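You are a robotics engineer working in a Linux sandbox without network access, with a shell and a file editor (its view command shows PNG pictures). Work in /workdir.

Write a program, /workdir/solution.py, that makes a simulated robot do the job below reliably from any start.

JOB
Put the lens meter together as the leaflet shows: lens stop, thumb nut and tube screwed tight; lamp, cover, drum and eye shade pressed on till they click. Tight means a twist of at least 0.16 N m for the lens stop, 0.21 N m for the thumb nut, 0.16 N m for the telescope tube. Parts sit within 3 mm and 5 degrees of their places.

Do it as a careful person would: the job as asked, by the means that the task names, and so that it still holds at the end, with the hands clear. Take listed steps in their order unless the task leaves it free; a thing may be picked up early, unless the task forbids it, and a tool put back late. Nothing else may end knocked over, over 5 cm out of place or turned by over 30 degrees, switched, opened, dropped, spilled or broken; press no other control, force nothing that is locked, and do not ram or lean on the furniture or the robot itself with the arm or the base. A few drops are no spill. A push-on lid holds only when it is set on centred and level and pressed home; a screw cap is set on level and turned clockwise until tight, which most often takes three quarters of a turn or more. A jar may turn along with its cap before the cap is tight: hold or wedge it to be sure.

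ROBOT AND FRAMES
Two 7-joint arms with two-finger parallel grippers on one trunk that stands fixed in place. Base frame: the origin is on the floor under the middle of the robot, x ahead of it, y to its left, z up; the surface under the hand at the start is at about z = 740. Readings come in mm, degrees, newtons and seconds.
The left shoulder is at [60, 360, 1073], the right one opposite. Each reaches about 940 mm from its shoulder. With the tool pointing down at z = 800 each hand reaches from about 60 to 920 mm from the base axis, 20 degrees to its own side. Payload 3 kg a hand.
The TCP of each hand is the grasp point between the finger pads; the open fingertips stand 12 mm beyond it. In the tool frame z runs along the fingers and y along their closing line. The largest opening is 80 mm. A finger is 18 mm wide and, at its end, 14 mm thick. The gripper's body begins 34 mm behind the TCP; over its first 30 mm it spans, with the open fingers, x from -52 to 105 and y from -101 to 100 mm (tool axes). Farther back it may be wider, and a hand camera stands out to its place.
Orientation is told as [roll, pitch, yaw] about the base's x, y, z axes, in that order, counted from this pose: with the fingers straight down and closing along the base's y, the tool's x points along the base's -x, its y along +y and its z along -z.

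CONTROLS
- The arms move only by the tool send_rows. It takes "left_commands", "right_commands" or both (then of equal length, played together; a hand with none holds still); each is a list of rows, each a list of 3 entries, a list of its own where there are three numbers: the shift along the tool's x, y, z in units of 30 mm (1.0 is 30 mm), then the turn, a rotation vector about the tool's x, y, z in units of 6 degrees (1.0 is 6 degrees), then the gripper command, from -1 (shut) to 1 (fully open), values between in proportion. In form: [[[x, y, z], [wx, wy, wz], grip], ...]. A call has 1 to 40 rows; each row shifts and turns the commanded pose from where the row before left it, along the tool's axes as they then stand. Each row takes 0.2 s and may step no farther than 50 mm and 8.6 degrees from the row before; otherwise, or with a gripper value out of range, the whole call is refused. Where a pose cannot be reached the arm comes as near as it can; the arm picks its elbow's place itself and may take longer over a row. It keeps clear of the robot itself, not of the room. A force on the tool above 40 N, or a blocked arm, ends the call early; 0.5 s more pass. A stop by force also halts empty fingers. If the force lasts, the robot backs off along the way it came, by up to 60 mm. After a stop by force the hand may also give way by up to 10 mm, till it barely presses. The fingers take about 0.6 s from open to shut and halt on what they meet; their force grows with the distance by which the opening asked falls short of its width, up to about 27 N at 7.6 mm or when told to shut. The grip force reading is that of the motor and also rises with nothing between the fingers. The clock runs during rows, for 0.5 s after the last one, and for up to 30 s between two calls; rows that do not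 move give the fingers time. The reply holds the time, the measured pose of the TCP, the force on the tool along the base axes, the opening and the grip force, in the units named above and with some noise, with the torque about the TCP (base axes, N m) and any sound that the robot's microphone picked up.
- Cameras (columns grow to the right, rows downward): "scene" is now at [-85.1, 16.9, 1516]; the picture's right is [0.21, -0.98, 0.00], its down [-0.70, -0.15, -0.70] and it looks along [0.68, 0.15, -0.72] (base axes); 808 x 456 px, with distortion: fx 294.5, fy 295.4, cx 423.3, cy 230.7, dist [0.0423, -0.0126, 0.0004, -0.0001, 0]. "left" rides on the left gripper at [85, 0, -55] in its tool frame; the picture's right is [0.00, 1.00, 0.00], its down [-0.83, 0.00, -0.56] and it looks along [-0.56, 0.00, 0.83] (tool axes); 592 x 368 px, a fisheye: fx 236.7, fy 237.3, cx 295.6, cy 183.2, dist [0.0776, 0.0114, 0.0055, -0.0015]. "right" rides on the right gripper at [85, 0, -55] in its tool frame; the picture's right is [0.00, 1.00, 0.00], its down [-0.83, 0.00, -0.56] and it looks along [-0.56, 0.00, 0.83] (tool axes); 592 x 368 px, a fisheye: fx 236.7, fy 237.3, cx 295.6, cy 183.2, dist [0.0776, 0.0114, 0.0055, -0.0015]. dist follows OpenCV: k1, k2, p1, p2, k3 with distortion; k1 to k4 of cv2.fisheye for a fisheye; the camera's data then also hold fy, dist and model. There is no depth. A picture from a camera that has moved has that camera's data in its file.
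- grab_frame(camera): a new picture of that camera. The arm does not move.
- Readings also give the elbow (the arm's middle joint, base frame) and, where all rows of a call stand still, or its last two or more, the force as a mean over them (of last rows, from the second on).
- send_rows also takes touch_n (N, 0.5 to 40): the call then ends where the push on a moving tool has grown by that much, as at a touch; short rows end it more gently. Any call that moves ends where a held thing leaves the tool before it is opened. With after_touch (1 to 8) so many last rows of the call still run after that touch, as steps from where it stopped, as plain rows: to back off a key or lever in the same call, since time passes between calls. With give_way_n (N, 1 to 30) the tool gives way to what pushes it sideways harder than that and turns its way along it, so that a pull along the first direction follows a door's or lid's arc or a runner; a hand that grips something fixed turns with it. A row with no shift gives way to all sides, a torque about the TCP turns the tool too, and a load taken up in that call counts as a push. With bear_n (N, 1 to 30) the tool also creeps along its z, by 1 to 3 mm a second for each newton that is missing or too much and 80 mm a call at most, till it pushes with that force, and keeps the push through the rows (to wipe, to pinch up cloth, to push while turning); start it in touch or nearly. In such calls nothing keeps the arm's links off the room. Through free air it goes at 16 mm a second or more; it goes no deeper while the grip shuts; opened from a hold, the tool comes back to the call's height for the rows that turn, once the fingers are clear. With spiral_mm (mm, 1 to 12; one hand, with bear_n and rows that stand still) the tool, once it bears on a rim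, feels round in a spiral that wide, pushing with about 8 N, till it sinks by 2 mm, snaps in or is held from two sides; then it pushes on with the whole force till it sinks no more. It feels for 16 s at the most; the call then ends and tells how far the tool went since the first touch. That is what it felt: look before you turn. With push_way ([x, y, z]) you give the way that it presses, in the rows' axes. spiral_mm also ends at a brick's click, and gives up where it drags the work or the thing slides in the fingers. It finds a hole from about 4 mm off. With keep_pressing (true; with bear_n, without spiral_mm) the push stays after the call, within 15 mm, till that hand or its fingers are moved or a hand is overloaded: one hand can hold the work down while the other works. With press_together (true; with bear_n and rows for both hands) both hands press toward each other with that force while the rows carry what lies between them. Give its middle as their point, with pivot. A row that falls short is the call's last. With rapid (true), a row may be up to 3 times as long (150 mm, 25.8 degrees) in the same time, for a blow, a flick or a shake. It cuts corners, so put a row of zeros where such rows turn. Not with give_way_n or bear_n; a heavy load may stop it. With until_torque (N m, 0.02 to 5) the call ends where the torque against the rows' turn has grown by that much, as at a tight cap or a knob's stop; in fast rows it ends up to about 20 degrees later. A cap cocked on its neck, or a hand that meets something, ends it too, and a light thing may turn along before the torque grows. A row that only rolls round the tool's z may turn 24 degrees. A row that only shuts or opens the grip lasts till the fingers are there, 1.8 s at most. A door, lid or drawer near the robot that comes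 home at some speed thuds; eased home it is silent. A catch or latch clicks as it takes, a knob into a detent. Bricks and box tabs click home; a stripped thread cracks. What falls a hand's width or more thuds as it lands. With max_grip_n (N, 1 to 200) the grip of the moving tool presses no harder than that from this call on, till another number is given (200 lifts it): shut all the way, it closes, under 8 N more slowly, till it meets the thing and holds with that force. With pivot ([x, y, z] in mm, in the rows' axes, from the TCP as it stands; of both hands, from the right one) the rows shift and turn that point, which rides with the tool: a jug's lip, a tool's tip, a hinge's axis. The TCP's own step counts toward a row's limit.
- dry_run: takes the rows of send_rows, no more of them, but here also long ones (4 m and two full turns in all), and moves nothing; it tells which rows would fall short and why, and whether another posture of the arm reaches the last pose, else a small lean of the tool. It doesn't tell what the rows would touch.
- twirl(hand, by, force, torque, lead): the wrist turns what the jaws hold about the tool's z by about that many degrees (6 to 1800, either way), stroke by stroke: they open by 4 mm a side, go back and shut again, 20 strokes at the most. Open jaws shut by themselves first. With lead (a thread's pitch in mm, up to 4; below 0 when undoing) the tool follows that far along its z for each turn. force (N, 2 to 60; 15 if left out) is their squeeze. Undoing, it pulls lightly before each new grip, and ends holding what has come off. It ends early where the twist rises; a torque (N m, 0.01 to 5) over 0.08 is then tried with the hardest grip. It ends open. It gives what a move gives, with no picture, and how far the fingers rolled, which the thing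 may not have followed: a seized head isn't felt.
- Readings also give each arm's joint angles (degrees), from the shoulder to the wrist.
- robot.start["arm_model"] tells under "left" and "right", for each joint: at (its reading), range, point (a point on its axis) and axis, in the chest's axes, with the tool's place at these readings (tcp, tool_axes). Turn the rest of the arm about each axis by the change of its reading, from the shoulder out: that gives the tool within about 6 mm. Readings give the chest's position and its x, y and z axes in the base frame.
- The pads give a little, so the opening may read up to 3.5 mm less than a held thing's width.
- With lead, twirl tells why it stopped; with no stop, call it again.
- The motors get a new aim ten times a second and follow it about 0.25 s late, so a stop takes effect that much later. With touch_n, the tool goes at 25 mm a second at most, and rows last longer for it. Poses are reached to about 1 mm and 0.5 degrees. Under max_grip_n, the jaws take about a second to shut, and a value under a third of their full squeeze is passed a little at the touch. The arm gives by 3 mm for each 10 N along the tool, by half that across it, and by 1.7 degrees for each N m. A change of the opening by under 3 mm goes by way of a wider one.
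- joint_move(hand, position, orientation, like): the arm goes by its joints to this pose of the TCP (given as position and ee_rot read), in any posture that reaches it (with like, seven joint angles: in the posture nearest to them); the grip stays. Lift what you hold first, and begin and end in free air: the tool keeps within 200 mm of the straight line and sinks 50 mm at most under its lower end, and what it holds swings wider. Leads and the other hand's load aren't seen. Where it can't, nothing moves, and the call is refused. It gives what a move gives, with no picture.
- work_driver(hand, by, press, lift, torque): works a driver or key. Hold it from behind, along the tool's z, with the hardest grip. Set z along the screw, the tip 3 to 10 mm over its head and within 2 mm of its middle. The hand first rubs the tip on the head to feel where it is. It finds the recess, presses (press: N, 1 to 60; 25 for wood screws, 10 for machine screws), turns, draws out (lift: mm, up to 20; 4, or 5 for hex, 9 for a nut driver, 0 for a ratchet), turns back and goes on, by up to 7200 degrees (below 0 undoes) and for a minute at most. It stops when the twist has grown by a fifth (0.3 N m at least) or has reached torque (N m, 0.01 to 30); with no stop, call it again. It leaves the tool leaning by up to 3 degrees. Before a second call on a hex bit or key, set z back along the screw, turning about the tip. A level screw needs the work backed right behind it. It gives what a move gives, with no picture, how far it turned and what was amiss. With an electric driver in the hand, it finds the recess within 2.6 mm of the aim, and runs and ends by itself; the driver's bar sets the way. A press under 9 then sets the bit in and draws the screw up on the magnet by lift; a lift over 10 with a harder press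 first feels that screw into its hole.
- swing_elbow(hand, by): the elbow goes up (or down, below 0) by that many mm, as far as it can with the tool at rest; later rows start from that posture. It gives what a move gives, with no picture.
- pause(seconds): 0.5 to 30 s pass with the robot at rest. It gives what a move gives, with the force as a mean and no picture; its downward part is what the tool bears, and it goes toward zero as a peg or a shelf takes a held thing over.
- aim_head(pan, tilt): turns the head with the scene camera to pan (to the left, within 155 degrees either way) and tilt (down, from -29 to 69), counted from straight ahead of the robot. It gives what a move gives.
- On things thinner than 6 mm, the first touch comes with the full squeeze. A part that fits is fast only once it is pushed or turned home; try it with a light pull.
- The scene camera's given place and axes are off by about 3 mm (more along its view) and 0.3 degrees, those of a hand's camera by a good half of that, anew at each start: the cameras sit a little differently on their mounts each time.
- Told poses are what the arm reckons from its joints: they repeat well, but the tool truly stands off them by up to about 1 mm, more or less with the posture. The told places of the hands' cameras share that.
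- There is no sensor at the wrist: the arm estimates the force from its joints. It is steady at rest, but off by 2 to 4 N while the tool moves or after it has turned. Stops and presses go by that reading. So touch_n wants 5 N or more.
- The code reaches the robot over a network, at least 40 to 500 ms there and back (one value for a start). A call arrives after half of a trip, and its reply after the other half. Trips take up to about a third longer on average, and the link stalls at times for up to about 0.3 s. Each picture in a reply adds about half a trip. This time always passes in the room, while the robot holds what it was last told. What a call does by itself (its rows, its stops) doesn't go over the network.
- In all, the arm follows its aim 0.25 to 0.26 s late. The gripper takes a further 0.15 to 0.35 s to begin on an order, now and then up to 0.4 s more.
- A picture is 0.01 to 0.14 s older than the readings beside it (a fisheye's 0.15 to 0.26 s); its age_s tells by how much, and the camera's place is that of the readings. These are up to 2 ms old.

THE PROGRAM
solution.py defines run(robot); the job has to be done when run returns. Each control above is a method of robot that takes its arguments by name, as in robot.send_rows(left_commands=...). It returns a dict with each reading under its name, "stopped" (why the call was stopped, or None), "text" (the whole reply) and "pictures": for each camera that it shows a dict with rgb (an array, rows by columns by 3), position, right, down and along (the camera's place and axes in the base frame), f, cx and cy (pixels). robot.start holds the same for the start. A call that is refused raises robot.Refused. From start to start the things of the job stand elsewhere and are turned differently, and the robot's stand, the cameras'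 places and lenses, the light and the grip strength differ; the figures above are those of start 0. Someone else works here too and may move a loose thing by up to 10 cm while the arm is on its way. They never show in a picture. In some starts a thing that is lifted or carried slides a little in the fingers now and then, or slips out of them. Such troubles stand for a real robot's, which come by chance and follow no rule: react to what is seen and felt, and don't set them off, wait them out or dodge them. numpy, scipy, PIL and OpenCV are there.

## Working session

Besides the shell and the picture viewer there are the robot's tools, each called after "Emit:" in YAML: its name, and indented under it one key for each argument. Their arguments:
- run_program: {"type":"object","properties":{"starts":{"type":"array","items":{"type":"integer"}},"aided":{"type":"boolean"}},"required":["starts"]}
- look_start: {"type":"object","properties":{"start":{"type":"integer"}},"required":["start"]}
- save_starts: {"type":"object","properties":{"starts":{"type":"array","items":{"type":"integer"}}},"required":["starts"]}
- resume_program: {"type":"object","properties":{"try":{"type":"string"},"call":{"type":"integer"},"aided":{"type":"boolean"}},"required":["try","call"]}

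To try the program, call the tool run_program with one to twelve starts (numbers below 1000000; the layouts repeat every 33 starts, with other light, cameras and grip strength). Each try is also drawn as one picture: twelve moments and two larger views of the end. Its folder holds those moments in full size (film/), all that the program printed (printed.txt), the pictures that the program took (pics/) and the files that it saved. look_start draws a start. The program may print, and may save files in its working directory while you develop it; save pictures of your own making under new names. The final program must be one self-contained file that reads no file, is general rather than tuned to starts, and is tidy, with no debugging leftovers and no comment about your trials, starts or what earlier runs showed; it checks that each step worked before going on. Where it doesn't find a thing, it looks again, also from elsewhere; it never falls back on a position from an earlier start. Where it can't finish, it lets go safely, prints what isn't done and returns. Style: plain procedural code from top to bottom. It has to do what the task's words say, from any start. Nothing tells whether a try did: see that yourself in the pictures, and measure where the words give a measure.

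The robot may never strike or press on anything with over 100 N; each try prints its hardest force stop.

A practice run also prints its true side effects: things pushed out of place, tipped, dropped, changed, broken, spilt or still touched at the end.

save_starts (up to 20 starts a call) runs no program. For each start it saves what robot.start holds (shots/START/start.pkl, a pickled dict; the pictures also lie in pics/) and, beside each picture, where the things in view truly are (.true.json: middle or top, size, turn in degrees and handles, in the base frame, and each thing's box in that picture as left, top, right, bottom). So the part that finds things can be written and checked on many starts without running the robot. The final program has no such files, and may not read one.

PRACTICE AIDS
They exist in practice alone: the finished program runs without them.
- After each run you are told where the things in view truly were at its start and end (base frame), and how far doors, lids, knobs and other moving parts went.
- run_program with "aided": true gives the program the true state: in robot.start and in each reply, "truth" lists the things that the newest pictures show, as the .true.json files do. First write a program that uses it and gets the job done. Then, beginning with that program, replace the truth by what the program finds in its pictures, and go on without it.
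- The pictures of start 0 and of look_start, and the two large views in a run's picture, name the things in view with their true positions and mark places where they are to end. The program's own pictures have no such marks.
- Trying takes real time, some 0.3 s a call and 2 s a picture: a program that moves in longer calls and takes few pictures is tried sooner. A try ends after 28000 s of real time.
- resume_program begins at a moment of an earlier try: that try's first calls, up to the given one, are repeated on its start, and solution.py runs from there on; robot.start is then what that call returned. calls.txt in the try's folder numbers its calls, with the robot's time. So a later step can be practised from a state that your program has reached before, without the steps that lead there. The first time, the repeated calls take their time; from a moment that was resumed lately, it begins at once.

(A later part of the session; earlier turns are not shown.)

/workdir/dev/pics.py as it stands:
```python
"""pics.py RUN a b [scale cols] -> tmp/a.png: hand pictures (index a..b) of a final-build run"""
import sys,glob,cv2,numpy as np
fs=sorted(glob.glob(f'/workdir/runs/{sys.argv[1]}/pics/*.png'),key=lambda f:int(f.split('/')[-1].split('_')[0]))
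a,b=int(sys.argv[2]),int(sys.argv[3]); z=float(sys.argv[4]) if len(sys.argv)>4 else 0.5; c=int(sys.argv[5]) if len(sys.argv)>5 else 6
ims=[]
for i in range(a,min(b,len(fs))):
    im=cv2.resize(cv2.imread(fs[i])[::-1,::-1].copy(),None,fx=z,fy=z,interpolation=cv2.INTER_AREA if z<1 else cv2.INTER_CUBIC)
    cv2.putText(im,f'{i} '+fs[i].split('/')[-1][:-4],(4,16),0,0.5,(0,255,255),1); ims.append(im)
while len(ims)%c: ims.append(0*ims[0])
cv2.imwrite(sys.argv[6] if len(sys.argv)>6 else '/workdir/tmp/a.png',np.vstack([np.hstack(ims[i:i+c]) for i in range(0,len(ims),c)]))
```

View /workdir/runs/035_start191/film.png

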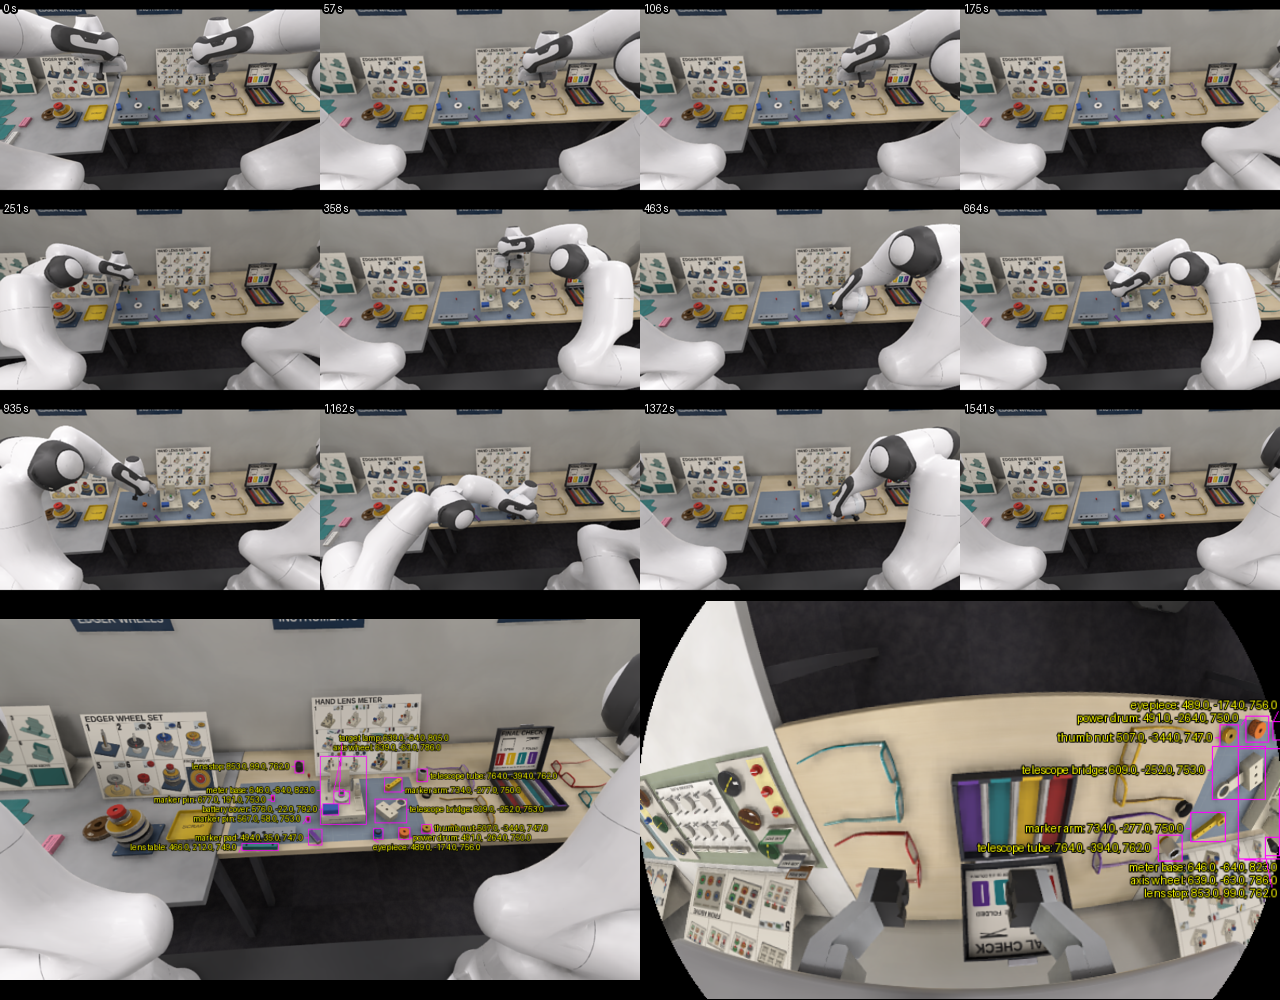

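```bash
cd /workdir && python dev/pics.py 035_start191 28 70 0.5 6 && cat src/h_job.py
```

```text
# ---------------------------------------------------------------- picking up and laying down


def pick(part, move):
    """Find a part exactly, from above and from close by, and take hold of it."""
    hand, kind, width = move["hand"], part["kind"], move["width"]
    screens, above = standing(but=part), shift(z=100) @ move["from"] @ move["onset"]
    take_turn(hand)
    travel(hand, above, 80 if sunk(relief()[-1], [above], fingers(80))[0] < -10 else move["opening"])
    forget(part)
    views = [look(hand)]
    pose = refined(views, kind, move["from"], screens)[1]
    note("  above", round(presence(views[-1], kind, pose, screens), 2), (pose - move["from"])[:2, 3])  #dbg
    show(views[-1], kind + " above", [(SHAPES[kind], pose)])  #dbg
    if presence(views[-1], kind, pose, screens) < 0.38:
        raise Setback(f"the {kind} is not where it was")
    NOW["opening"][hand] = move["opening"]
    clear = carry(pose, corners(kind))[:, 2].max() + 18 - (pose @ move["onset"])[2, 3]
    glide(hand, shift(z=clear) @ pose @ move["onset"])
    views.append(look(hand))
    slack = [3, 3, 0.05, 0, 0, 0 if even(kind, pose) else 5]
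    old = pose  #dbg
    pose = fit(SHAPES[kind], pose, views, slack, (4, 3, 2, 1.5), screens=screens)[0]
    note("  near", round(presence(views[-1], kind, pose, screens), 2), (pose - old)[:2, 3])  #dbg
    show(views[-1], kind + " near", [(SHAPES[kind], pose)])  #dbg
    if presence(views[-1], kind, pose, screens) < 0.3:
        raise Setback(f"the {kind} is not where it was")
    glide(hand, shift(z=clear - 2) @ pose @ move["onset"])
    if push(hand, clear - 2, 9, 4) and tool(hand)[2, 3] > (pose @ move["onset"])[2, 3] + 2:
        NOW["failed"][hand].append(tool(hand))
        raise Setback(f"the hand met something on its way to the {kind}")
    set_fingers(hand, 0, max_grip_n=200)
    off, felt = inverse(tool(hand)) @ pose @ move["onset"], float(reading(hand, "gripper_width"))
    note("  width", felt, "off", off[:3, 3], turn_of(off))  #dbg
    slanted = move["opening"] > width + 9
    if not -5.5 < felt - width < (7 if slanted else 2):
        NOW["failed"][hand].append(tool(hand))
        set_fingers(hand, max(felt, width) + 8)
        raise Setback(f"the fingers did not shut on the {kind} as meant")
    off = shift(off[0, 3], 0, off[2, 3]) @ turn(y=turn_of(off)[1])
    NOW["load"] = {"kind": kind, "width": felt, "held": off @ inverse(move["grip"])}
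    if slanted:
        rise(hand, 12)
        view, helds = look(hand), off @ inverse(way(move["grip"], move["onset"], np.linspace(0, 1, 13)))
        scores = [evidence([view], kind, view["tool"] @ held, []) - 0.004 * i for i, held in enumerate(helds)]
        NOW["load"]["held"] = helds[np.argmax(scores)]
        note("  slant", np.array(scores))  #dbg
    show(look(hand), kind + " held", [(SHAPES[kind], tool(hand) @ NOW["load"]["held"])])  #dbg


def let_go(hand):
    NOW["load"] = None
    relax(hand)
    set_fingers(hand, reading(hand, "gripper_width") + 8)


def lay_down(hand, pose):
    """Lower the held part onto the bench at the pose, and leave it there."""
    kind = NOW["load"]["kind"]
    travel(hand, shift(z=14) @ pose @ inverse(NOW["load"]["held"]))
    push(hand, 14.3, 6)
    let_go(hand)
    NOW["loose"].append({"kind": kind, "pose": pose})
    rise(hand, 50)


def set_aside(hand):
    """Lay the held part on a free spot of the mat, the same way up as it is held."""
    kind, held, maps = NOW["load"]["kind"], NOW["load"]["held"], relief()
    spots = free_spots(kind, maps, MAT_LINES, 3) + free_spots(kind, maps, [-136], 2)
    poses = spread_over(kind, nearest_rest(kind, tool(hand) @ held), spots).reshape(-1, 4, 4)
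    costs = trouble(hand, maps, poses @ inverse(held), NOW["load"]["width"] + 8) + np.linspace(0, 5, len(poses))
    if not np.isfinite(costs).any():
        raise Setback(f"there is no room to lay the {kind} down")
    lay_down(hand, poses[costs.argmin()])


def shove(part, move):
    """Slide a part over the bench with a finger, and find it again."""
    hand, start, step = move["hand"], move["start"], move["step"]
    note("SHOVE", part["kind"], DEV["n"], hand, move["opening"], start[:3, 3], turn_of(start @ DOWN), step[:2, 3])  #dbg
    take_turn(hand)
    travel(hand, shift(z=60) @ start, move["opening"])
    if push(hand, 60, 9, 4) and tool(hand)[2, 3] > start[2, 3] + 2:
        NOW["failed"][hand].append(start)
    else:
        start = shift(z=max(0, start[2, 3] - tool(hand)[2, 3])) @ NOW["aim"][hand]
        play(hand, list(way(start, step @ start, np.linspace(0, 1, 25))), touch_n=9)
        play(hand, eased(NOW["aim"][hand], shift(*-4 * unit(step[:3, 3])) @ NOW["aim"][hand]))
    rise(hand, 60)
    forget(part)
    search([(part["kind"], carry(step @ part["pose"], middle(part["kind"])))])


# ---------------------------------------------------------------- putting in place


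def check_hold(view):
    """See how the part sits in the fingers, and allow for it if it has slid down."""
    load, at = NOW["load"], view["tool"]
    kind, expected = load["kind"], at @ load["held"]
    ray = unit(carry(load["held"], middle(kind)) - NOW["mount"][view["name"]][:3, 3])
    if at[2, :3] @ ray > -0.87:
        slides = np.arange(0, 10.1, 0.5)
        scores = np.array([evidence([view], kind, shift(z=-slide) @ expected, []) for slide in slides])
        if scores.max() > scores[:2].max() + 0.1:
            expected = shift(z=-slides[scores.argmax()]) @ expected
            note("  SLID", slides[scores.argmax()], scores[0].round(2), scores.max().round(2))  #dbg
    frame = at @ turn(y=np.degrees(np.arctan2(ray[0], ray[2])))
    slack = [2, 0.3, 0.05, 0, 0 if kind in ROUND else 0.5, 0]
    pose = fit(SHAPES[kind], expected, [view], slack, (5, 3, 2, 1.5, 1.5), frame)[0]
    change = inverse(at) @ pose @ inverse(load["held"])  #dbg
    note("  in hand", round(presence(view, kind, pose, []), 2), change[:3, 3], turn_of(change)[1].round(1), view["width"])  #dbg
    show(view, kind + " hold", [(SHAPES[kind], pose)])  #dbg
    if np.any(np.greater(apart(pose, expected), (2.5, 3))) or presence(view, kind, pose, []) < 0.27:
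        raise Setback(f"the {kind} sits askew in the fingers")
    load["held"] = inverse(at) @ pose


def sight_base(view, screens, point):
    """Correct the base's pose by a close view, most exactly at a point of it."""
    frame, start = NOW["base"] @ shift(*point), NOW["base"]
    for reach in (0, 12, 30):
        if reach:
            start = refined([view], "base", NOW["base"], screens, reach)[1]
        start = shift(z=TABLE_Z - start[2, 3]) @ start
        pose, share = fit(solids_of("base"), start, [view], [3, 3, 1, 0.1, 0.1, 2], (6, 4, 3, 2, 1.5), frame, screens)
        change = inverse(frame) @ pose @ inverse(NOW["base"]) @ frame  #dbg
        note("  base", round(share, 2), change[:3, 3], turn_of(change))  #dbg
        show(view, "base", [*screens, (solids_of("base"), pose)])  #dbg
        if share > 0.5 - reach / 400:
            NOW["base"] = shift(*carry(pose, point)) @ turn(z=yaw_of(pose)) @ shift(*np.negative(point))
            return
    raise Setback("the base is not where it was")


def clicked():
    return NOW["heard"].rfind("snap") > NOW["heard"].rfind("pop")


def insert(hand, kind, goal):
    """Push the held part down till the tool is at the goal, feeling for the way; tell whether it got there."""
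    NOW["heard"] = ""
    snaps = kind in PRESSED and kind not in LET_GO
    beyond = 7 if snaps or kind in THREADS else 0 if kind in LET_GO else 3
    push(hand, tool(hand)[2, 3] - goal[2, 3] + beyond, 7)
    note("  down", (tool(hand) - goal)[:3, 3], reading(hand, "wrist_force"), NOW["heard"])  #dbg
    stuck = tool(hand)[2, 3] > goal[2, 3] + (0 if kind == "tube" else 5 if snaps else 2.4)
    if stuck and not clicked() and kind != "shade":
        play(hand, [NOW["aim"][hand]] * 5, bear_n=8, spiral_mm=3, push_way=(-goal[2, :3]).tolist())
        relax(hand)
        note("  spiral", (tool(hand) - goal)[:3, 3])  #dbg
    if snaps and not clicked() and tool(hand)[2, 3] < goal[2, 3] + 5:
        push(hand, 10, 16, 1.2)
        note("  press", (tool(hand) - goal)[:3, 3])  #dbg
    return clicked() or tool(hand)[2, 3] < goal[2, 3] + 2.7


def put(move, seat, entry):
    """Carry the held part over its seat, set it in and let go."""
    hand, load = move["hand"], NOW["load"]
    kind, seated = load["kind"], inverse(NOW["base"]) @ move["to"]
    clear = entry - seated[2, 3]
    travel(hand, shift(z=clear + 12) @ move["to"] @ inverse(load["held"]))
    for yaw, x, y in SHADE_TWITCHES if kind == "shade" else TWITCHES:
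        view = look(hand)
        check_hold(view)
        sight_base(view, [(SHAPES[kind], view["tool"] @ load["held"])], (*seat[:2], entry))
        goal = NOW["base"] @ seated @ turn(z=yaw) @ inverse(load["held"]) @ shift(x, y)
        glide(hand, shift(z=clear + 2.5) @ goal)
        if insert(hand, kind, goal):
            NOW["placed"] = shift(z=-LET_GO.get(kind, 0)) @ seated
            let_go(hand)
            rise(hand, 40)
            return
        rise(hand, goal[2, 3] + clear + 12 - tool(hand)[2, 3])
        glide(hand, shift(z=clear + 12) @ goal)
    NOW["failed"][hand].append(goal)
    raise Setback(f"the {kind} did not go home")


def tamp(kind, seated, force):
    """Press on a part that sits on the meter with the fingertips; give how far it then stands over its seat."""
    leans = np.repeat(np.arange(-48, 49, 8), 4)
    tips = np.array([shift(z=corners(kind)[:, 2].max()) @ turn(z=90 * i) @ turn(y=lean) @ DOWN
                     @ shift(9 * np.sign(lean), 0, -12) for i, lean in enumerate(leans)])
    poses, opening = like_poses(kind, NOW["base"] @ seated), STRADDLE.get(kind, 2)
    costs = holds(relief(), poses[None], tips, np.full(len(tips), opening))[:, :, 0] + abs(leans[:, None]) / 13
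    costs[int(NOW["hand"] == "left")] += 2
    if costs.min() == np.inf:
        raise Setback(f"there is no room to press on the {kind}")
    side, tip, pose = np.unravel_index(costs.argmin(), costs.shape)
    hand, goal = HANDS[side], poses[pose] @ tips[tip]
    take_turn(hand)
    travel(hand, shift(z=40) @ goal, opening)
    push(hand, 44 + 0.3 * force, force)
    relax(hand)
    gap = tool(hand)[2, 3] - goal[2, 3]
    note("  tamp", (tool(hand) - goal)[:3, 3])  #dbg
    rise(hand, 35)
    return gap


# ---------------------------------------------------------------- screwing tight


def stroke_room(kind, seat):
    """The hand that best turns a part on its seat: its pose there in mid stroke, half the stroke, its opening."""
    pose = NOW["base"] @ shift(*seat)
    choices = grips(kind, pose, pose, seats=True)
    costs = holds(relief(), like_poses(kind, pose)[None], choices["grip"], choices["width"] + 8)[:, :, 0]
    counts = np.arange(2, 18)
    costs = np.array([np.max([np.roll(costs, -i, 2) for i in range(count + 1)], 0) + 30 / count for count in counts])
    costs += 2 * choices["cost"][:, None]
    costs[:, int(NOW["hand"] == "left")] += 2
    if costs.min() == np.inf:
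        raise Setback(f"there is no room to turn the {kind}")
    count, hand, grip, first = np.unravel_index(costs.argmin(), costs.shape)
    half = 5 * counts[count]
    note("  strokes", HANDS[hand], half, "lean", np.degrees(np.arcsin(choices["grip"][grip][2, 0])).round(), "cost", costs.min().round(1))  #dbg
    return HANDS[hand], turn(z=10 * first + half) @ choices["grip"][grip], half, choices["width"][grip] + 8


def swing(hand, grip, axis, yaw, height, step=20):
    """Turn the tool about a vertical axis, in steps, to a yaw and a height counted from a grip."""
    start = wrapped(yaw_of(NOW["aim"][hand]) - yaw_of(grip)), NOW["aim"][hand][2, 3] - grip[2, 3]
    stages = np.linspace(start, (yaw, height), int(abs(yaw - start[0]) / step) + 2)[1:]
    poses = [shift(z=z) @ spun(grip, axis, angle) for angle, z in stages]
    play(hand, poses + poses[-1:], rapid=True)


def twist(hand, count):
    """The torque about the vertical, as a mean of so many readings."""
    torques = [reading(hand, "wrist_torque")[2]]
    for _ in range(count - 1):
        call("pause", seconds=0.5)
        torques.append(reading(hand, "wrist_torque")[2])
    return np.mean(torques)


def tighten(hand, grip, axis, half, height, opening, need):
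    """Turn on in small steps with the hardest grip.

    Give the twist that the part surely stands up to, and whether it stood still while its corners
    forced the fingers apart, which takes a twist in proportion to their squeeze.
    """
    yaws = np.arange(min(half, 24), -min(half, 24) - 1, -3)
    swing(hand, grip, axis, yaws[0], height)
    slack = twist(hand, 3)
    set_fingers(hand, 0, max_grip_n=200)
    squeeze, widths = reading(hand, "grip_force"), []
    twists = []  #dbg
    for yaw in yaws[1:]:
        swing(hand, grip, axis, yaw, height)
        widths.append(reading(hand, "gripper_width"))
        twists.append(twist(hand, 1) - slack)  #dbg
        stands = widths[-1] > min(widths) + 0.55
        if stands or twist(hand, 1) - slack > 2.8 * need:
            break
    wound_up = twist(hand, 4)
    set_fingers(hand, opening)
    felt = wound_up - twist(hand, 4)
    note("  tighten", round(felt, 2), len(twists), round(max(twists), 2), round(widths[-1] - min(widths), 1))  #dbg
    note("     ", np.array(twists), np.array(widths), quiet=True)  #dbg
    return max(felt - TWIST_NOISE, stands * TWIST_PER_NEWTON * squeeze), stands


def screw(kind, seat):
    """Run a part down its thread with a light grip, and tighten it; tell whether it is tight.

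    Brisk strokes twist harder than slow ones. So a part that stands still before it is surely
    tight gets brisk strokes with a firm grip, and has to stand still after them too.
    """
    hand, hold, half, opening = stroke_room(kind, seat)
    need, turns, light, firm = THREADS[kind]
    height, left, stood = LET_GO[kind], 360 * turns + 30, False
    take_turn(hand)
    travel(hand, NOW["base"] @ shift(*seat) @ shift(z=45) @ hold, opening)
    for _ in range(8):
        sight_base(look(hand), [(SHAPES[kind], NOW["base"] @ shift(*seat) @ shift(z=height))], seat)
        grip, axis = NOW["base"] @ shift(*seat) @ hold, carry(NOW["base"], seat)
        glide(hand, shift(z=40) @ grip)
        glide(hand, shift(z=height) @ grip)
        count = int(np.ceil(left / 2 / half))
        for stroke in [left / count] * count:
            swing(hand, grip, axis, stroke / 2, height)
            set_fingers(hand, 0, max_grip_n=firm if stood else light)
            height = max(0, height - LET_GO[kind] / turns * stroke / 360)
            swing(hand, grip, axis, -stroke / 2, height - 0.6, 24 if stood else 15)
            set_fingers(hand, opening, max_grip_n=200)
        sure, stands = tighten(hand, grip, axis, half, height, opening, need)
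        rise(hand, 45)
        if sure > need or (stood and stands):
            return True
        left, stood = 600 if stands else 240, stood or stands
    return False


# ---------------------------------------------------------------- the job


def on_seat(kind, pose):
    """Whether the hand that has just let go of a part sees it at this pose on the meter."""
    view, screens = look(NOW["hand"]), [(solids_of("base"), NOW["base"])]
    moves = spread(0.7, 3, np.arange(-3, 12.1, 0.5))
    scores = match(view, kind, NOW["base"] @ pose, screens, moves)[0]
    note("  seated", round(scores.max(), 2), round(scores[moves[:, 2] < 3].max(), 2), moves[scores.argmax()])  #dbg
    show(view, kind + " done", [*screens, (SHAPES[kind], NOW["base"] @ pose)])  #dbg
    return scores[moves[:, 2] < 3].max() > max(0.38, scores.max() - 0.04)


def make_sure(kind, seated):
    """See, or else feel, that a part is home; one that is not is to be looked for and taken up again.

    The shade, on its loose eyepiece, has to be both felt and seen.
    """
    if kind != "shade" and on_seat(kind, seated) and (clicked() or kind not in PRESSED):
        return
    for force in (14, 22, 30) if kind in PRESSED else (9, 9):
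        gap = tamp(kind, seated, force)
        if abs(gap) < 3 and (clicked() or kind not in PRESSED) and (kind != "shade" or on_seat(kind, seated)):
            return
        if gap < -3:
            break
    if kind in THREADS and gap > 0:
        NOW["undone"].append(f"the {kind} stands {gap:.0f} mm over its seat")
        return
    NOW["placed"] = None
    NOW["traces"].insert(0, (kind, carry(NOW["base"] @ seated, (0, 0, corners(kind)[:, 2].max()))))
    raise Setback(f"the {kind} is not home")


def easiest(parts, seat, leeway):
    """The part that is easiest to bring to the seat and its move, or None."""
    options = [(part, plan(part, seat, leeway=leeway)) for part in parts]
    return min([option for option in options if option[1]], key=lambda option: cost_of(option[1]), default=None)


def next_move(kind, seat):
    """A part of the kind and its move toward the seat.

    Where there is none, a neighbour is cleared away, the hand feels its way closer by the
    leaflet, or at last the part is slid to more room.
    """
    parts = [part for part in NOW["loose"] if part["kind"] == kind]
    if not parts:
        raise Setback(f"no {kind} is in sight")
    option = easiest(parts, seat, 0)
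    if option:
        return option
    for other in sorted(NOW["loose"], key=lambda other: apart(other["pose"], parts[0]["pose"])[0]):
        if other["kind"] != kind and apart(other["pose"], parts[0]["pose"])[0] < 110:
            move = plan(other, next(step[1] for step in STEPS if step[0] == other["kind"]), due=False)
            if move:
                return other, move
    option = easiest(parts, seat, 2.5) or easiest(parts, seat, 5)
    if option:
        return option
    move = plan_shove(parts[0])
    if move:
        return parts[0], move
    for part in parts:
        forget(part)
    raise Setback(f"no hand can take the {kind} to its place")


def bring(kind, seat, entry):
    """Get a part of the kind onto its seat."""
    for part in [part for part in NOW["loose"] if part["kind"] == kind and kind not in PRESSED]:
        off = inverse(NOW["base"] @ shift(*seat)) @ like_poses(kind, part["pose"])
        if any(np.all(np.less(apart(pose, np.eye(4)), (2.5, 6))) for pose in off):
            forget(part)
            NOW["placed"] = shift(*seat)
            return
    for _ in range(5):
        part, move = next_move(kind, seat)
        if "step" in move:
            shove(part, move)
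            continue
        note_route(part["kind"], move)  #dbg
        pick(part, move)
        if move["seats"]:
            put(move, seat, entry)
            return
        lay_down(move["hand"], move["to"])
    raise Setback(f"no grip was found that takes the {kind} to its place")


def fit_part(kind, seat, entry):
    if NOW["placed"] is None:
        bring(kind, seat, entry)
    tight = kind not in THREADS or screw(kind, seat)
    make_sure(kind, NOW["placed"])
    if not tight:
        NOW["undone"].append(f"the {kind} is not felt to be tight")
    NOW["fitted"].append((kind, seat))
    NOW.update(placed=None, traces=[], failed={hand: [] for hand in HANDS})


def recover():
    """Lay down what the hand still holds, and get it clear."""
    hand = NOW["hand"]
    for _ in range(3):
        with contextlib.suppress(Setback):
            call("pause", seconds=1)
            width = float(reading(hand, "gripper_width"))
            if NOW["load"] and width > 2:
                NOW["load"]["width"] = width
                set_aside(hand)
                return
            if NOW["opening"][hand] == 0 and width > 2:
                let_go(hand)
            NOW["load"] = None
            rise(hand, 50)
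            return
    NOW["load"] = None
    push(hand, tool(hand)[2, 3] - TABLE_Z - 14, 7, 4)
    let_go(hand)
    rise(hand, 50)


def assemble():
    for kind, seat, entry in STEPS[len(NOW["fitted"]):]:
        checkpoint(kind)  #dbg
        for attempt in range(7):
            try:
                if attempt:
                    checkpoint("stock")  #dbg
                    take_stock(overview())
                fit_part(kind, seat, entry)
                break
            except Setback as setback:
                print(f"Setback: {setback}.")
                note("SETBACK", DEV["n"], setback)  #dbg
                recover()
        else:
            raise Setback(f"the {kind} could not be fitted")


def run(robot):
    try:
        if not resumed(robot):  #dbg
            survey(wake(robot))
        assemble()
    except Setback as setback:
        print(f"Stopped: {setback}.")
    for hand in HANDS if NOW["mat"] is not None else ():
        with contextlib.suppress(Setback):
            park(hand)
    missing = [f"the {kind} is not fitted" for kind, _, _ in STEPS[len(NOW["fitted"]):]]
    print("Not done: " + "; ".join(NOW["undone"] + missing) + "." if NOW["undone"] + missing else "All done.")
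    note("RESULT", NOW["undone"], len(missing))  #dbg
    final_look()  #dbg
```

View /workdir/tmp/a.png

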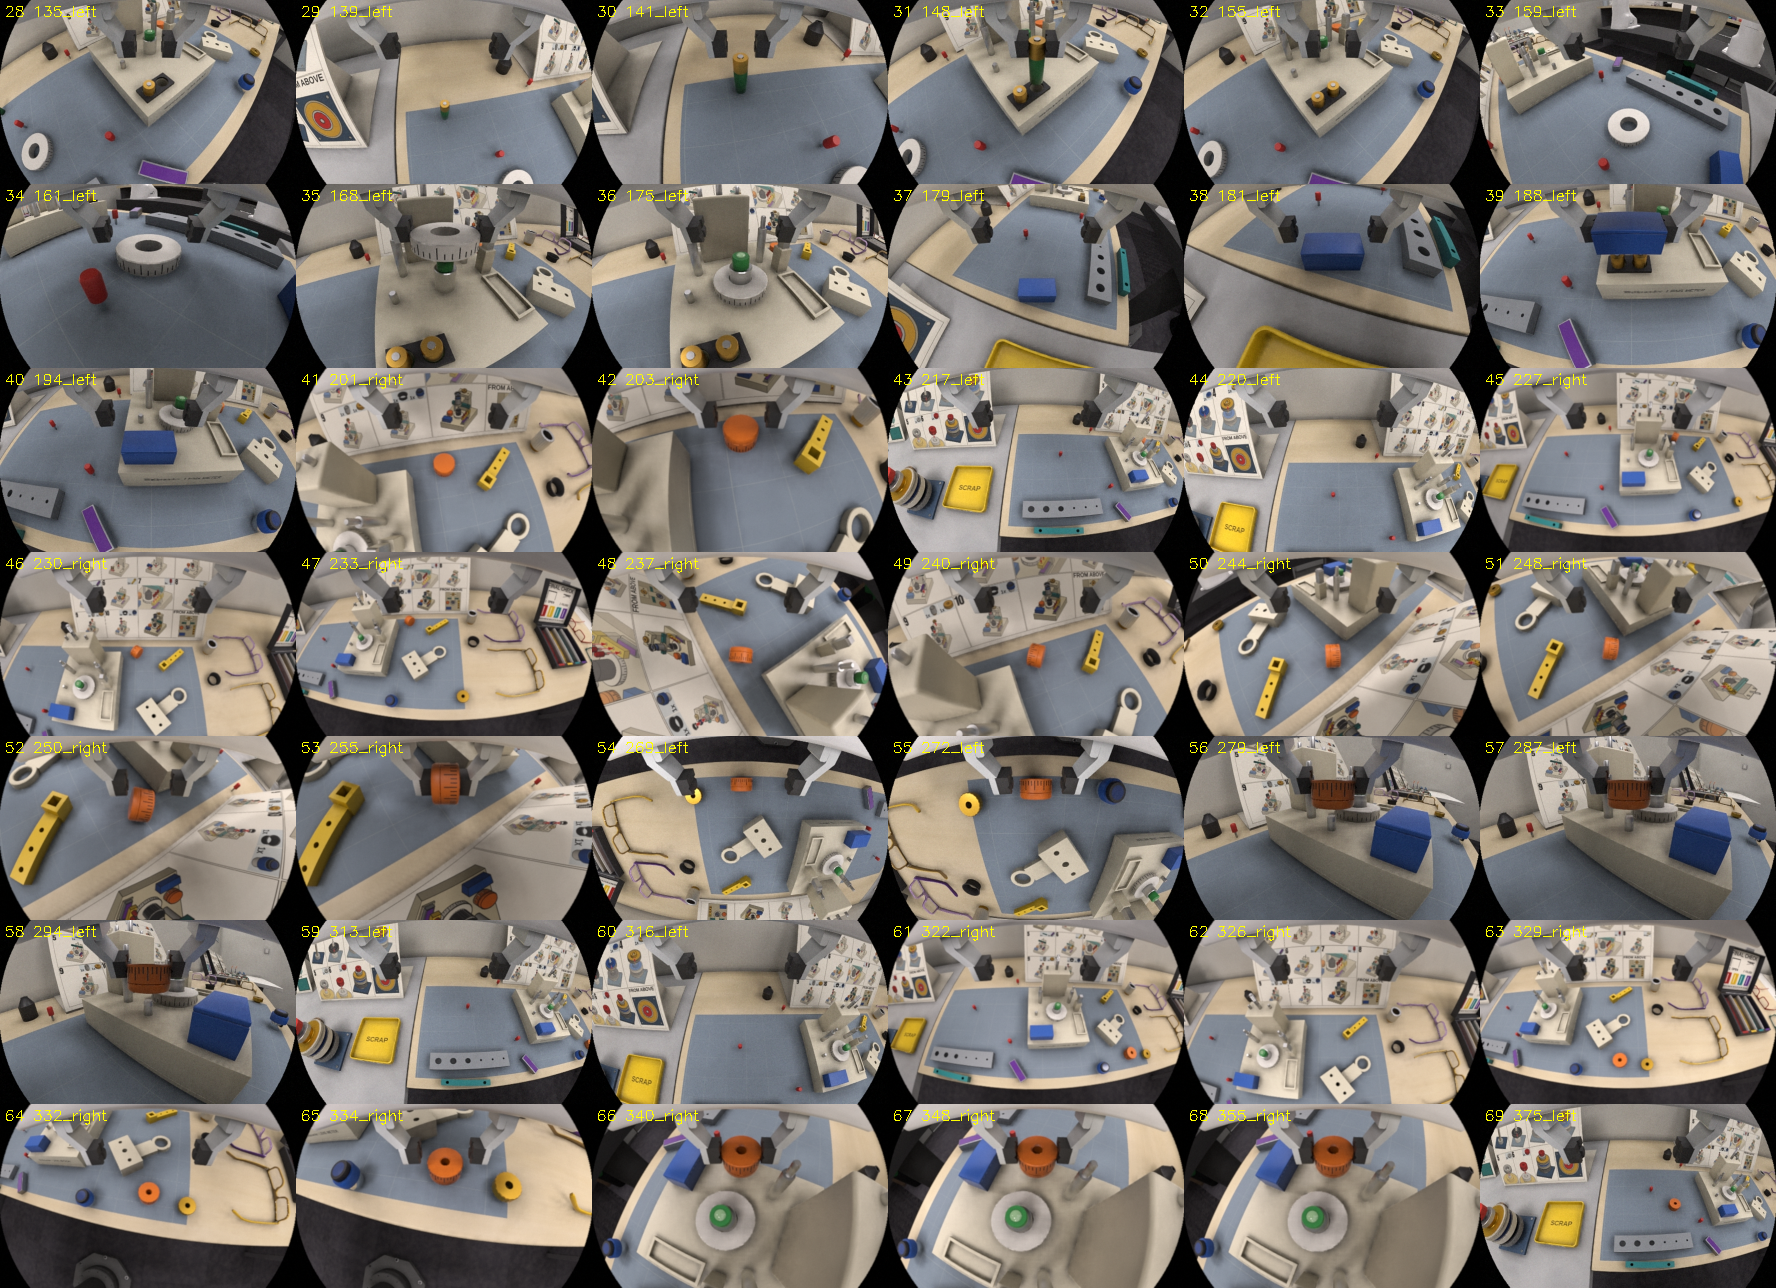

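```bash
cd /workdir && cat src/a_model.py src/b_fit.py
```

```text
"""Put the hand lens meter together as its leaflet shows.

Lengths are in mm and angles in degrees; a pose is a 4 x 4 matrix.
"""
import contextlib
import itertools

import cv2
import numpy as np
from scipy.spatial import ConvexHull
from scipy.spatial.transform import Rotation

# ---------------------------------------------------------------- shapes

# A solid is (form, x, y, a, b, bottom, top, paint). A "box" is a by b wide and
# a "cone" has radius a below and b above; a "slot" or "bore" is a hollow of such a
# form in the solids just before it.
SHAPES = {
    "mat": [("box", 0, 0, 300, 680, -0.5, 0, "mat")],
    "leaflet": [("box", 1, 0, 2, 421, 0, 297, "cream")],
    "finger pads": [("box", 0.4, side * 44.1, 17.5, 8.2, -5.6, 10, "black") for side in (-1, 1)],
    "base": [
        ("box", 0, 0, 152, 186, 1, 40, "cream"),
        ("box", -43, -69, 47, 23, 40, 43, "black"),
        ("box", 0, 71, 66, 38, 40, 124, "cream"),
        ("cone", 0, 71, 4, 4, 124, 166, None),
        ("cone", -24, 71, 3, 3, 124, 136, None),
        ("cone", 24, 71, 3, 3, 124, 136, None),
        ("cone", 0, -7, 11, 11, 40, 65, None),
        ("cone", -42, 30, 5.5, 5.5, 40, 88, None),
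        ("cone", 42, 30, 5.5, 5.5, 40, 88, None),
        ("cone", -42, 30, 3, 3, 88, 102, None),
        ("cone", 42, 30, 3, 3, 88, 102, None),
        ("box", 58, 5, 15.6, 15.6, 40, 72, "cream"),
        ("box", 58, 5, 10, 10, 72, 96, None),
        ("cone", -54, -11, 4, 4, 40, 51, None),
        ("box", 58, -42, 25.6, 63.6, 40, 45, "cream"),
        ("slot", 58, -42, 19.2, 57.2, 40, 45, None),
        ("bore", -54, -69, 7.5, 7.5, 10, 43, None),
        ("bore", -32, -69, 7.5, 7.5, 10, 43, None),
        ("bore", 0, -7, 6.4, 6.4, 45, 65, "black"),
    ],
    "lamp": [("cone", 0, 0, 8, 8, 13, 24, "green"), ("cone", 0, 0, 6, 6, 0, 13, "brass")],
    "battery": [("cone", 0, 0, 7, 7, 0, 31, "green"), ("cone", 0, 0, 7, 7, 31, 48, "brass")],
    "wheel": [("cone", 0, 0, 28, 28, 0, 12, "white"), ("bore", 0, 0, 11.6, 11.6, 0, 12, None)],
    "cover": [("box", 0, 0, 53.2, 29.2, 0, 22.8, "blue"), ("slot", 0, 0, 48, 24, 0, 20, None)],
    "drum": [("cone", 0, 0, 16.5, 16.5, 0, 20, "orange"), ("bore", 0, 0, 4.4, 4.4, 0, 12, None)],
    "stop": [
        ("cone", 0, 0, 16.6, 16.6, 0, 29, "black"),
        ("cone", 0, 0, 16.6, 7, 29, 45, "black"),
    ],
    "table": [
        ("box", 0, 0, 112, 14, 0, 18, "teal"),
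        ("bore", -42, 0, 3.5, 3.5, 0, 18, None),
        ("bore", 42, 0, 3.5, 3.5, 0, 18, None),
    ],
    "pad": [("box", 0, 0, 18, 56, 0, 14, None), ("box", 0, 0, 15, 53, 14, 14.6, "purple")],
    "arm": [
        ("box", 0, 0, 20, 20, 0, 20, "yellow"),
        ("box", 0, -43, 16, 66, 0, 12, "yellow"),
        ("slot", 0, 0, 10.8, 10.8, 0, 20, None),
        ("bore", 0, -28, 2.4, 2.4, 0, 12, None),
        ("bore", 0, -47, 2.4, 2.4, 0, 12, None),
        ("bore", 0, -66, 2.4, 2.4, 0, 12, None),
    ],
    "pin": [("cone", 0, 0, 5, 5, 11.5, 25.6, "red"), ("cone", 0, 0, 2, 2, 0, 11.5, None)],
    "bridge": [
        ("box", 0, 0, 72, 42, 0, 26, "cream"),
        ("box", 0, -41.5, 32, 41, 0, 10, "cream"),
        ("cone", 0, -78, 20, 20, 0, 10, "cream"),
        ("bore", 0, -78, 13.4, 13.4, 0, 10, None),
        ("bore", 0, 0, 4.7, 4.7, 0, 26, None),
        ("bore", -24, 0, 3.4, 3.4, 0, 26, None),
        ("bore", 24, 0, 3.4, 3.4, 0, 26, None),
    ],
    "tube": [
        ("cone", 0, 0, 16, 16, 9, 45, "steel"),
        ("cone", 0, 0, 12.5, 12.5, 0, 9, "brass"),
        ("bore", 0, 0, 11, 11, 0, 45, "black"),
    ],
    "nut": [
        ("cone", 0, 0, 15, 15, 5, 15, "brass"),
        ("cone", 0, 0, 8, 8, 0, 5, "brass"),
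        ("bore", 0, 0, 4.3, 4.3, 0, 15, None),
    ],
    "eyepiece": [
        ("cone", 0, 0, 14.8, 14.8, 13.5, 26, "blue"),
        ("cone", 0, 0, 10, 10, 0, 13.5, "steel"),
        ("cone", 0, 0, 12, 12, 26, 32, "black"),
        ("bore", 0, 0, 8.3, 8.3, 31.9, 32, None),
    ],
    "shade": [
        ("cone", 0, 0, 15.8, 15.8, 0, 7, "black"),
        ("cone", 0, 0, 15.8, 19, 7, 15, "black"),
        ("bore", 0, 0, 12.5, 17, 7, 15, "black"),
        ("bore", 0, 0, 12.5, 12.5, 0, 7, "black"),
    ],
}

# The bench and its fittings, counted from the mat: the top, the rack, the neighbours'
# work, the scrap tray, the wall, and the fronts, temples and tips of two pairs of glasses.
WALL = 374
FIXTURES = [
    ("box", 200, 0, 760, 2400, -30, 0, None),
    ("box", -111, 205, 44, 198, 0, 19, None),
    ("box", 30, -750, 200, 200, 0, 45, None),
    ("box", 200, -750, 160, 200, 0, 230, None),
    ("box", -70, 640, 150, 190, 0, 150, None),
    ("box", -55, 590, 145, 395, 0, 35, None),
    ("box", WALL + 100, 0, 200, 2400, 0, 900, None),
    *[("box", x, -560, 144, 22, 0, 44, None) for x in (-57, 120)],
    *[("box", x + side * 70, -497, 8, 110, 0, 10, None) for x in (-57, 120) for side in (-1, 1)],
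    *[("box", x + side * 65, -427, 9, 32, 0, 24, None) for x in (-57, 120) for side in (-1, 1)],
]

# About where the meter's leaflet and the neighbours' one stand, counted from the mat.
LEAFLETS = [(165, -171), (84, 612)]

# The hand behind its fingers, in the tool frame: body, plug, camera and wrist.
HAND = [
    ("box", 0, 0, 41, 204, -46, -34, None),
    ("box", 0, 0, 52, 206, -70, -46, None),
    ("box", 0, 0, 64, 206, -126, -70, None),
    ("box", -39, 0, 28, 44, -84, -43, None),
    ("box", 93, 0, 46, 48, -100, -46, None),
    ("box", 50, 0, 40, 44, -105, -68, None),
    ("box", -45, 0, 88, 52, -155, -112, None),
    ("box", 0, 0, 90, 90, -250, -105, None),
]

ROUND = {"lamp", "battery", "wheel", "drum", "stop", "pin", "tube", "nut", "eyepiece", "shade"}
LOPSIDED = {"arm", "bridge"}

# What is known so far: the robot, its last readings and where things are.
NOW = {}

# ---------------------------------------------------------------- poses

TABLE_Z = 740.0
DECK = 40.0
DOWN = np.diag([-1.0, 1.0, -1.0, 1.0])


def shift(x=0.0, y=0.0, z=0.0):
    pose = np.eye(4)
    pose[:3, 3] = x, y, z
    return pose


def turn(x=0.0, y=0.0, z=0.0):
    pose = np.eye(4)
    pose[:3, :3] = cv2.Rodrigues(np.radians([x, y, z]))[0]
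    return pose


def inverse(pose):
    return np.linalg.inv(pose)


def carry(pose, points):
    return np.asarray(points, float) @ pose[:3, :3].T + pose[:3, 3]


def unit(vectors):
    return vectors / (np.linalg.norm(vectors, axis=-1, keepdims=True) + 1e-12)


def turn_of(pose):
    return Rotation.from_matrix(pose[:3, :3]).as_rotvec(degrees=True)


def apart(a, b):
    """Distance and angle between two poses."""
    return np.linalg.norm(a[:3, 3] - b[:3, 3]), np.linalg.norm(turn_of(inverse(a) @ b))


def hollow(solid):
    return solid[0] in ("bore", "slot")


def square(solid):
    return solid[0] in ("box", "slot")


# ---------------------------------------------------------------- cameras


def told_pose(picture):
    pose = shift(*picture["position"])
    u, _, v = np.linalg.svd(np.array([picture["right"], picture["down"], picture["along"]]).T)
    pose[:3, :3] = u @ v
    return pose


def make_view(name, picture, tool_pose, width):
    """A picture, with the pose and the finger opening of the tool that carries the camera."""
    return dict(picture, name=name, tool=tool_pose, width=width, rgb=np.float32(picture["rgb"]))


def eye_pose(view):
    return view["tool"] @ NOW["mount"][view["name"]]


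def to_pixels(view, points):
    x, y, z = np.moveaxis(carry(inverse(eye_pose(view)), points), -1, 0)
    k = view["dist"]
    r = np.hypot(x, y) + 1e-9
    if view["model"] == "fisheye":
        t = np.minimum(np.arctan2(r, z), 1.7)
        bent = t * np.polyval([k[3], k[2], k[1], k[0], 1], t * t)
    else:
        t = np.minimum(r / np.maximum(z, 1e-3), 2.0)
        bent = t * np.polyval([k[4], k[1], k[0], 1], t * t)
    return np.stack([x * bent / r * view["f"] + view["cx"], y * bent / r * view["fy"] + view["cy"]], -1)


def to_rays(view, pixels):
    """Directions of a hand camera's pixels in the base frame."""
    flat = (np.asarray(pixels, float) - [view["cx"], view["cy"]]) / [view["f"], view["fy"]]
    k = view["dist"]
    known = np.linspace(0, 1.7, 600)
    t = np.interp(np.linalg.norm(flat, axis=-1, keepdims=True),
                  known * np.polyval([k[3], k[2], k[1], k[0], 1], known ** 2), known)
    return np.concatenate([unit(flat) * np.sin(t), np.cos(t)], -1) @ eye_pose(view)[:3, :3].T


def in_picture(view, pixels):
    height, width = view["rgb"].shape[:2]
    u, v = pixels[..., 0], pixels[..., 1]
    inside = (u > 3) & (u < width - 4) & (v > 3) & (v < height - 4)
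    return inside & (np.hypot(u - view["cx"], v - view["cy"]) < 0.485 * width)


def sample(image, pixels, how=cv2.INTER_LINEAR):
    pixels = np.float32(pixels)
    return cv2.remap(image, pixels[..., 0], pixels[..., 1], how)


# ---------------------------------------------------------------- what a shape looks like


def span(solid, eye, rays):
    """Distances at which rays from the eye enter and leave a solid."""
    _, x, y, a, b, bottom, top, _ = solid
    swell = 0.03 if hollow(solid) else -0.03
    start = eye - [x, y, (bottom + top) / 2]
    rays = rays + 1e-9
    axes = [0, 1, 2] if square(solid) else [2]
    half = np.array([a, b, top - bottom])[axes] / 2 + swell
    one, two = (-half - start[axes]) / rays[:, axes], (half - start[axes]) / rays[:, axes]
    enter, leave = np.minimum(one, two).max(1), np.maximum(one, two).min(1)
    if square(solid):
        return enter, leave
    growth = (b - a) / (top - bottom) * rays[:, 2]
    radius = (a + b) / 2 + swell + (b - a) / (top - bottom) * start[2]
    qa = rays[:, 0] ** 2 + rays[:, 1] ** 2 - growth ** 2
    qb = rays[:, :2] @ start[:2] - radius * growth
    root = qb ** 2 - qa * (start[:2] @ start[:2] - radius ** 2)
    reach = np.sqrt(np.maximum(root, 0))
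    near = np.where((qa < 0) & (growth < 0), -np.inf, (-qb - reach) / qa)
    far = np.where((qa < 0) & (growth > 0), np.inf, (-qb + reach) / qa)
    return np.maximum(enter, near), np.minimum(leave, far)


def cast(solids, pose, eye, rays):
    """For each ray: how far it gets into a shape's space, and which solid stops it."""
    eye, rays = carry(inverse(pose), eye), rays @ pose[:3, :3]
    depth, which = np.full(len(rays), np.inf), np.full(len(rays), -1)
    holes = []
    for i in reversed(range(len(solids))):
        enter, leave = span(solids[i], eye, rays)
        if hollow(solids[i]):
            holes = [(i, enter, leave)] + (holes if holes and holes[0][0] == i + 1 else [])
        elif np.any(enter < leave):
            met = np.full(len(rays), i)
            for j, opens, ends in holes:
                through = (opens <= enter) & (enter < ends)
                enter, met = np.where(through, ends, enter), np.where(through, j, met)
            nearer = (enter < leave) & (enter > 0) & (enter < depth)
            depth, which = np.where(nearer, enter, depth), np.where(nearer, met, which)
    return depth, which


def line_points(start, end, step):
    start, end = np.array(start, float), np.array(end, float)
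    count = max(1, int(np.linalg.norm(end - start) / step))
    along = (np.arange(count)[:, None] + 0.5) / count
    return np.c_[start + along * (end - start), np.tile(unit(end - start), (count, 1))]


def creases(solids, step):
    """Points along a shape's sharp edges, each followed by the edge's direction."""
    key = (tuple(solids), step)
    if key not in NOW["creases"]:
        found = []
        for solid in solids:
            _, x, y, a, b, bottom, top, _ = solid
            levels = [(b, top), (a, bottom)] if top - bottom > 1 else [(b, top)]
            if square(solid):
                ends = [(x + i * a / 2, y + j * b / 2) for i, j in ((-1, -1), (1, -1), (1, 1), (-1, 1))]
                for one, two in zip(ends, ends[1:] + ends[:1]):
                    found += [line_points((*one, z), (*two, z), step) for _, z in levels]
                    if top - bottom > 5:
                        found.append(line_points((*one, bottom), (*one, top), step))
                continue
            for radius, z in levels:
                t = np.linspace(0, 2 * np.pi, max(8, int(6.3 * radius / step)), endpoint=False)
                found.append(np.c_[x + radius * np.cos(t), y + radius * np.sin(t), z + 0 * t,
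                                   -np.sin(t), np.cos(t), 0 * t])
        NOW["creases"][key] = np.unique(np.vstack(found), axis=0)
    return NOW["creases"][key]


def flanks(solids, eye, step):
    """Like creases, for the lines where round solids turn away from the eye."""
    found = []
    for solid in solids:
        form, x, y, a, b, bottom, top, _ = solid
        east, north, up = eye - [x, y, bottom]
        lean = (a + (b - a) / (top - bottom) * up) / (np.hypot(east, north) + 1e-9)
        if form == "cone" and abs(lean) < 1:
            for side in (-1, 1):
                t = np.arctan2(north, east) + side * np.arccos(lean)
                found.append(line_points((x + a * np.cos(t), y + a * np.sin(t), bottom),
                                         (x + b * np.cos(t), y + b * np.sin(t), top), step))
    return found


def own_hand(view):
    """The hand as far as it hides things from its own camera."""
    solids = [("box", 0, 0, 50, 206, -110, -33, None)]
    for side in (-1, 1):
        solids.append(("box", 0, side * (view["width"] / 2 + 7.5), 20, 17, -12, 13, None))
        solids.append(("box", 0, side * (view["width"] / 2 + 17), 23, 22, -35, -6, None))
    return solids, view["tool"]


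def unhidden(view, points, screens):
    """Which points the camera sees past the screens, a list of (solids, pose)."""
    eye = eye_pose(view)[:3, 3]
    distance = np.linalg.norm(points - eye, axis=1)
    seen = in_picture(view, to_pixels(view, points))
    for solids, pose in screens:
        if seen.any():
            seen[seen] = cast(solids, pose, eye, unit(points[seen] - eye))[0] > distance[seen] - 0.4
    return seen


def outline(view, solids, pose, screens):
    """The edge points of a shape that a view shows, their pixels and their normals there.

    The last result is the share of the edges that the screens leave in sight.
    """
    eye = carry(inverse(pose), eye_pose(view)[:3, 3])
    step = float(np.clip(round(np.linalg.norm(eye) / 110), 1, 4))
    edges = np.vstack([creases(solids, step)] + flanks(solids, eye, step))
    distance = np.linalg.norm(edges[:, :3] - eye, axis=1)
    edges = edges[cast(solids, np.eye(4), eye, unit(edges[:, :3] - eye))[0] > distance - 0.4]
    seen = unhidden(view, carry(pose, edges[:, :3]), screens)
    edges = edges[seen]
    points = carry(pose, edges[:, :3])
    pixels = to_pixels(view, points)
    along = unit(to_pixels(view, carry(pose, edges[:, :3] + 0.1 * edges[:, 3:])) - pixels)
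    return points, pixels, along[:, ::-1] * [-1, 1], seen.sum() / max(1, len(seen))


# ---------------------------------------------------------------- fitting shapes to pictures


def nearest_edges(view, pixels, normals, reach):
    """Offset along each normal to the picture's edge there, and that edge's strength from 0 to 1."""
    steps = np.arange(-reach - 1, reach + 1.1, 0.25)
    lines = pixels[:, None] + normals[:, None] * steps[:, None]
    sideways = (normals[:, ::-1] * [-1, 1])[:, None]
    colours = sum(sample(view["rgb"], lines + side * sideways, cv2.INTER_CUBIC) for side in (-1, 0, 1)) / 3
    change = np.linalg.norm(colours[:, 6:] - colours[:, :-6], axis=2)
    before, here, after = change[:, :-2], change[:, 1:-1], change[:, 2:]
    steps = steps[4:-4]
    merit = ((here >= before) & (here > after)) * here * np.exp(-1.4 * (steps / reach) ** 2)
    at = np.arange(len(pixels)), merit.argmax(1)
    fine = 0.125 * (before[at] - after[at]) / (before[at] - 2 * here[at] + after[at] - 1e-6)
    strength = np.clip((here[at] - 9) / 30, 0, 1) * (merit[at] > 0)
    return steps[at[1]] + np.clip(fine, -0.2, 0.2), strength


def edge_pulls(view, solids, pose, screens, reach, frame):
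    """Normal equations for the shift and turn, in the frame's axes, that lays a shape on its picture."""
    points, pixels, normals, _ = outline(view, solids, pose, screens)
    if not len(points):
        return np.zeros((6, 6)), np.zeros(6), np.zeros(0)
    offsets, strength = nearest_edges(view, pixels, normals, reach)
    slopes = np.stack([((to_pixels(view, points + 0.05 * axis) - pixels) * normals).sum(1) / 0.05
                       for axis in frame[:3, :3].T], 1)
    slopes = np.c_[slopes, np.radians(np.cross(carry(inverse(frame), points), slopes))]
    weights = strength / (1 + (offsets / max(0.4, 0.7 * reach - 0.9)) ** 2)
    weighted = slopes.T * weights
    return weighted @ slopes, weighted @ offsets, np.minimum(1, 2 * strength) * (abs(offsets) < 0.9)


def fit(solids, pose, views, slack, reaches, frame=None, screens=()):
    """Lay a shape on the edges in the views; give its pose and the share of its edges found.

    slack tells how far it may shift along and turn about the axes of the frame.
    """
    frame = shift(*pose[:3, 3]) if frame is None else frame
    stiffness = np.diag(1 / np.maximum(slack, 1e-4) ** 2)
    moved, fitted, found = np.zeros(6), pose, []
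    for reach in reaches:
        matrix, vector, found = stiffness.copy(), -stiffness @ moved, [np.zeros(1)]
        for view in views:
            pulls = edge_pulls(view, solids, fitted, [own_hand(view), *screens], reach, frame)
            matrix, vector, found = matrix + pulls[0], vector + pulls[1], found + [pulls[2]]
        moved += np.linalg.solve(matrix, vector)
        fitted = frame @ shift(*moved[:3]) @ turn(*moved[3:]) @ inverse(frame) @ pose
    return fitted, np.concatenate(found).mean()
```

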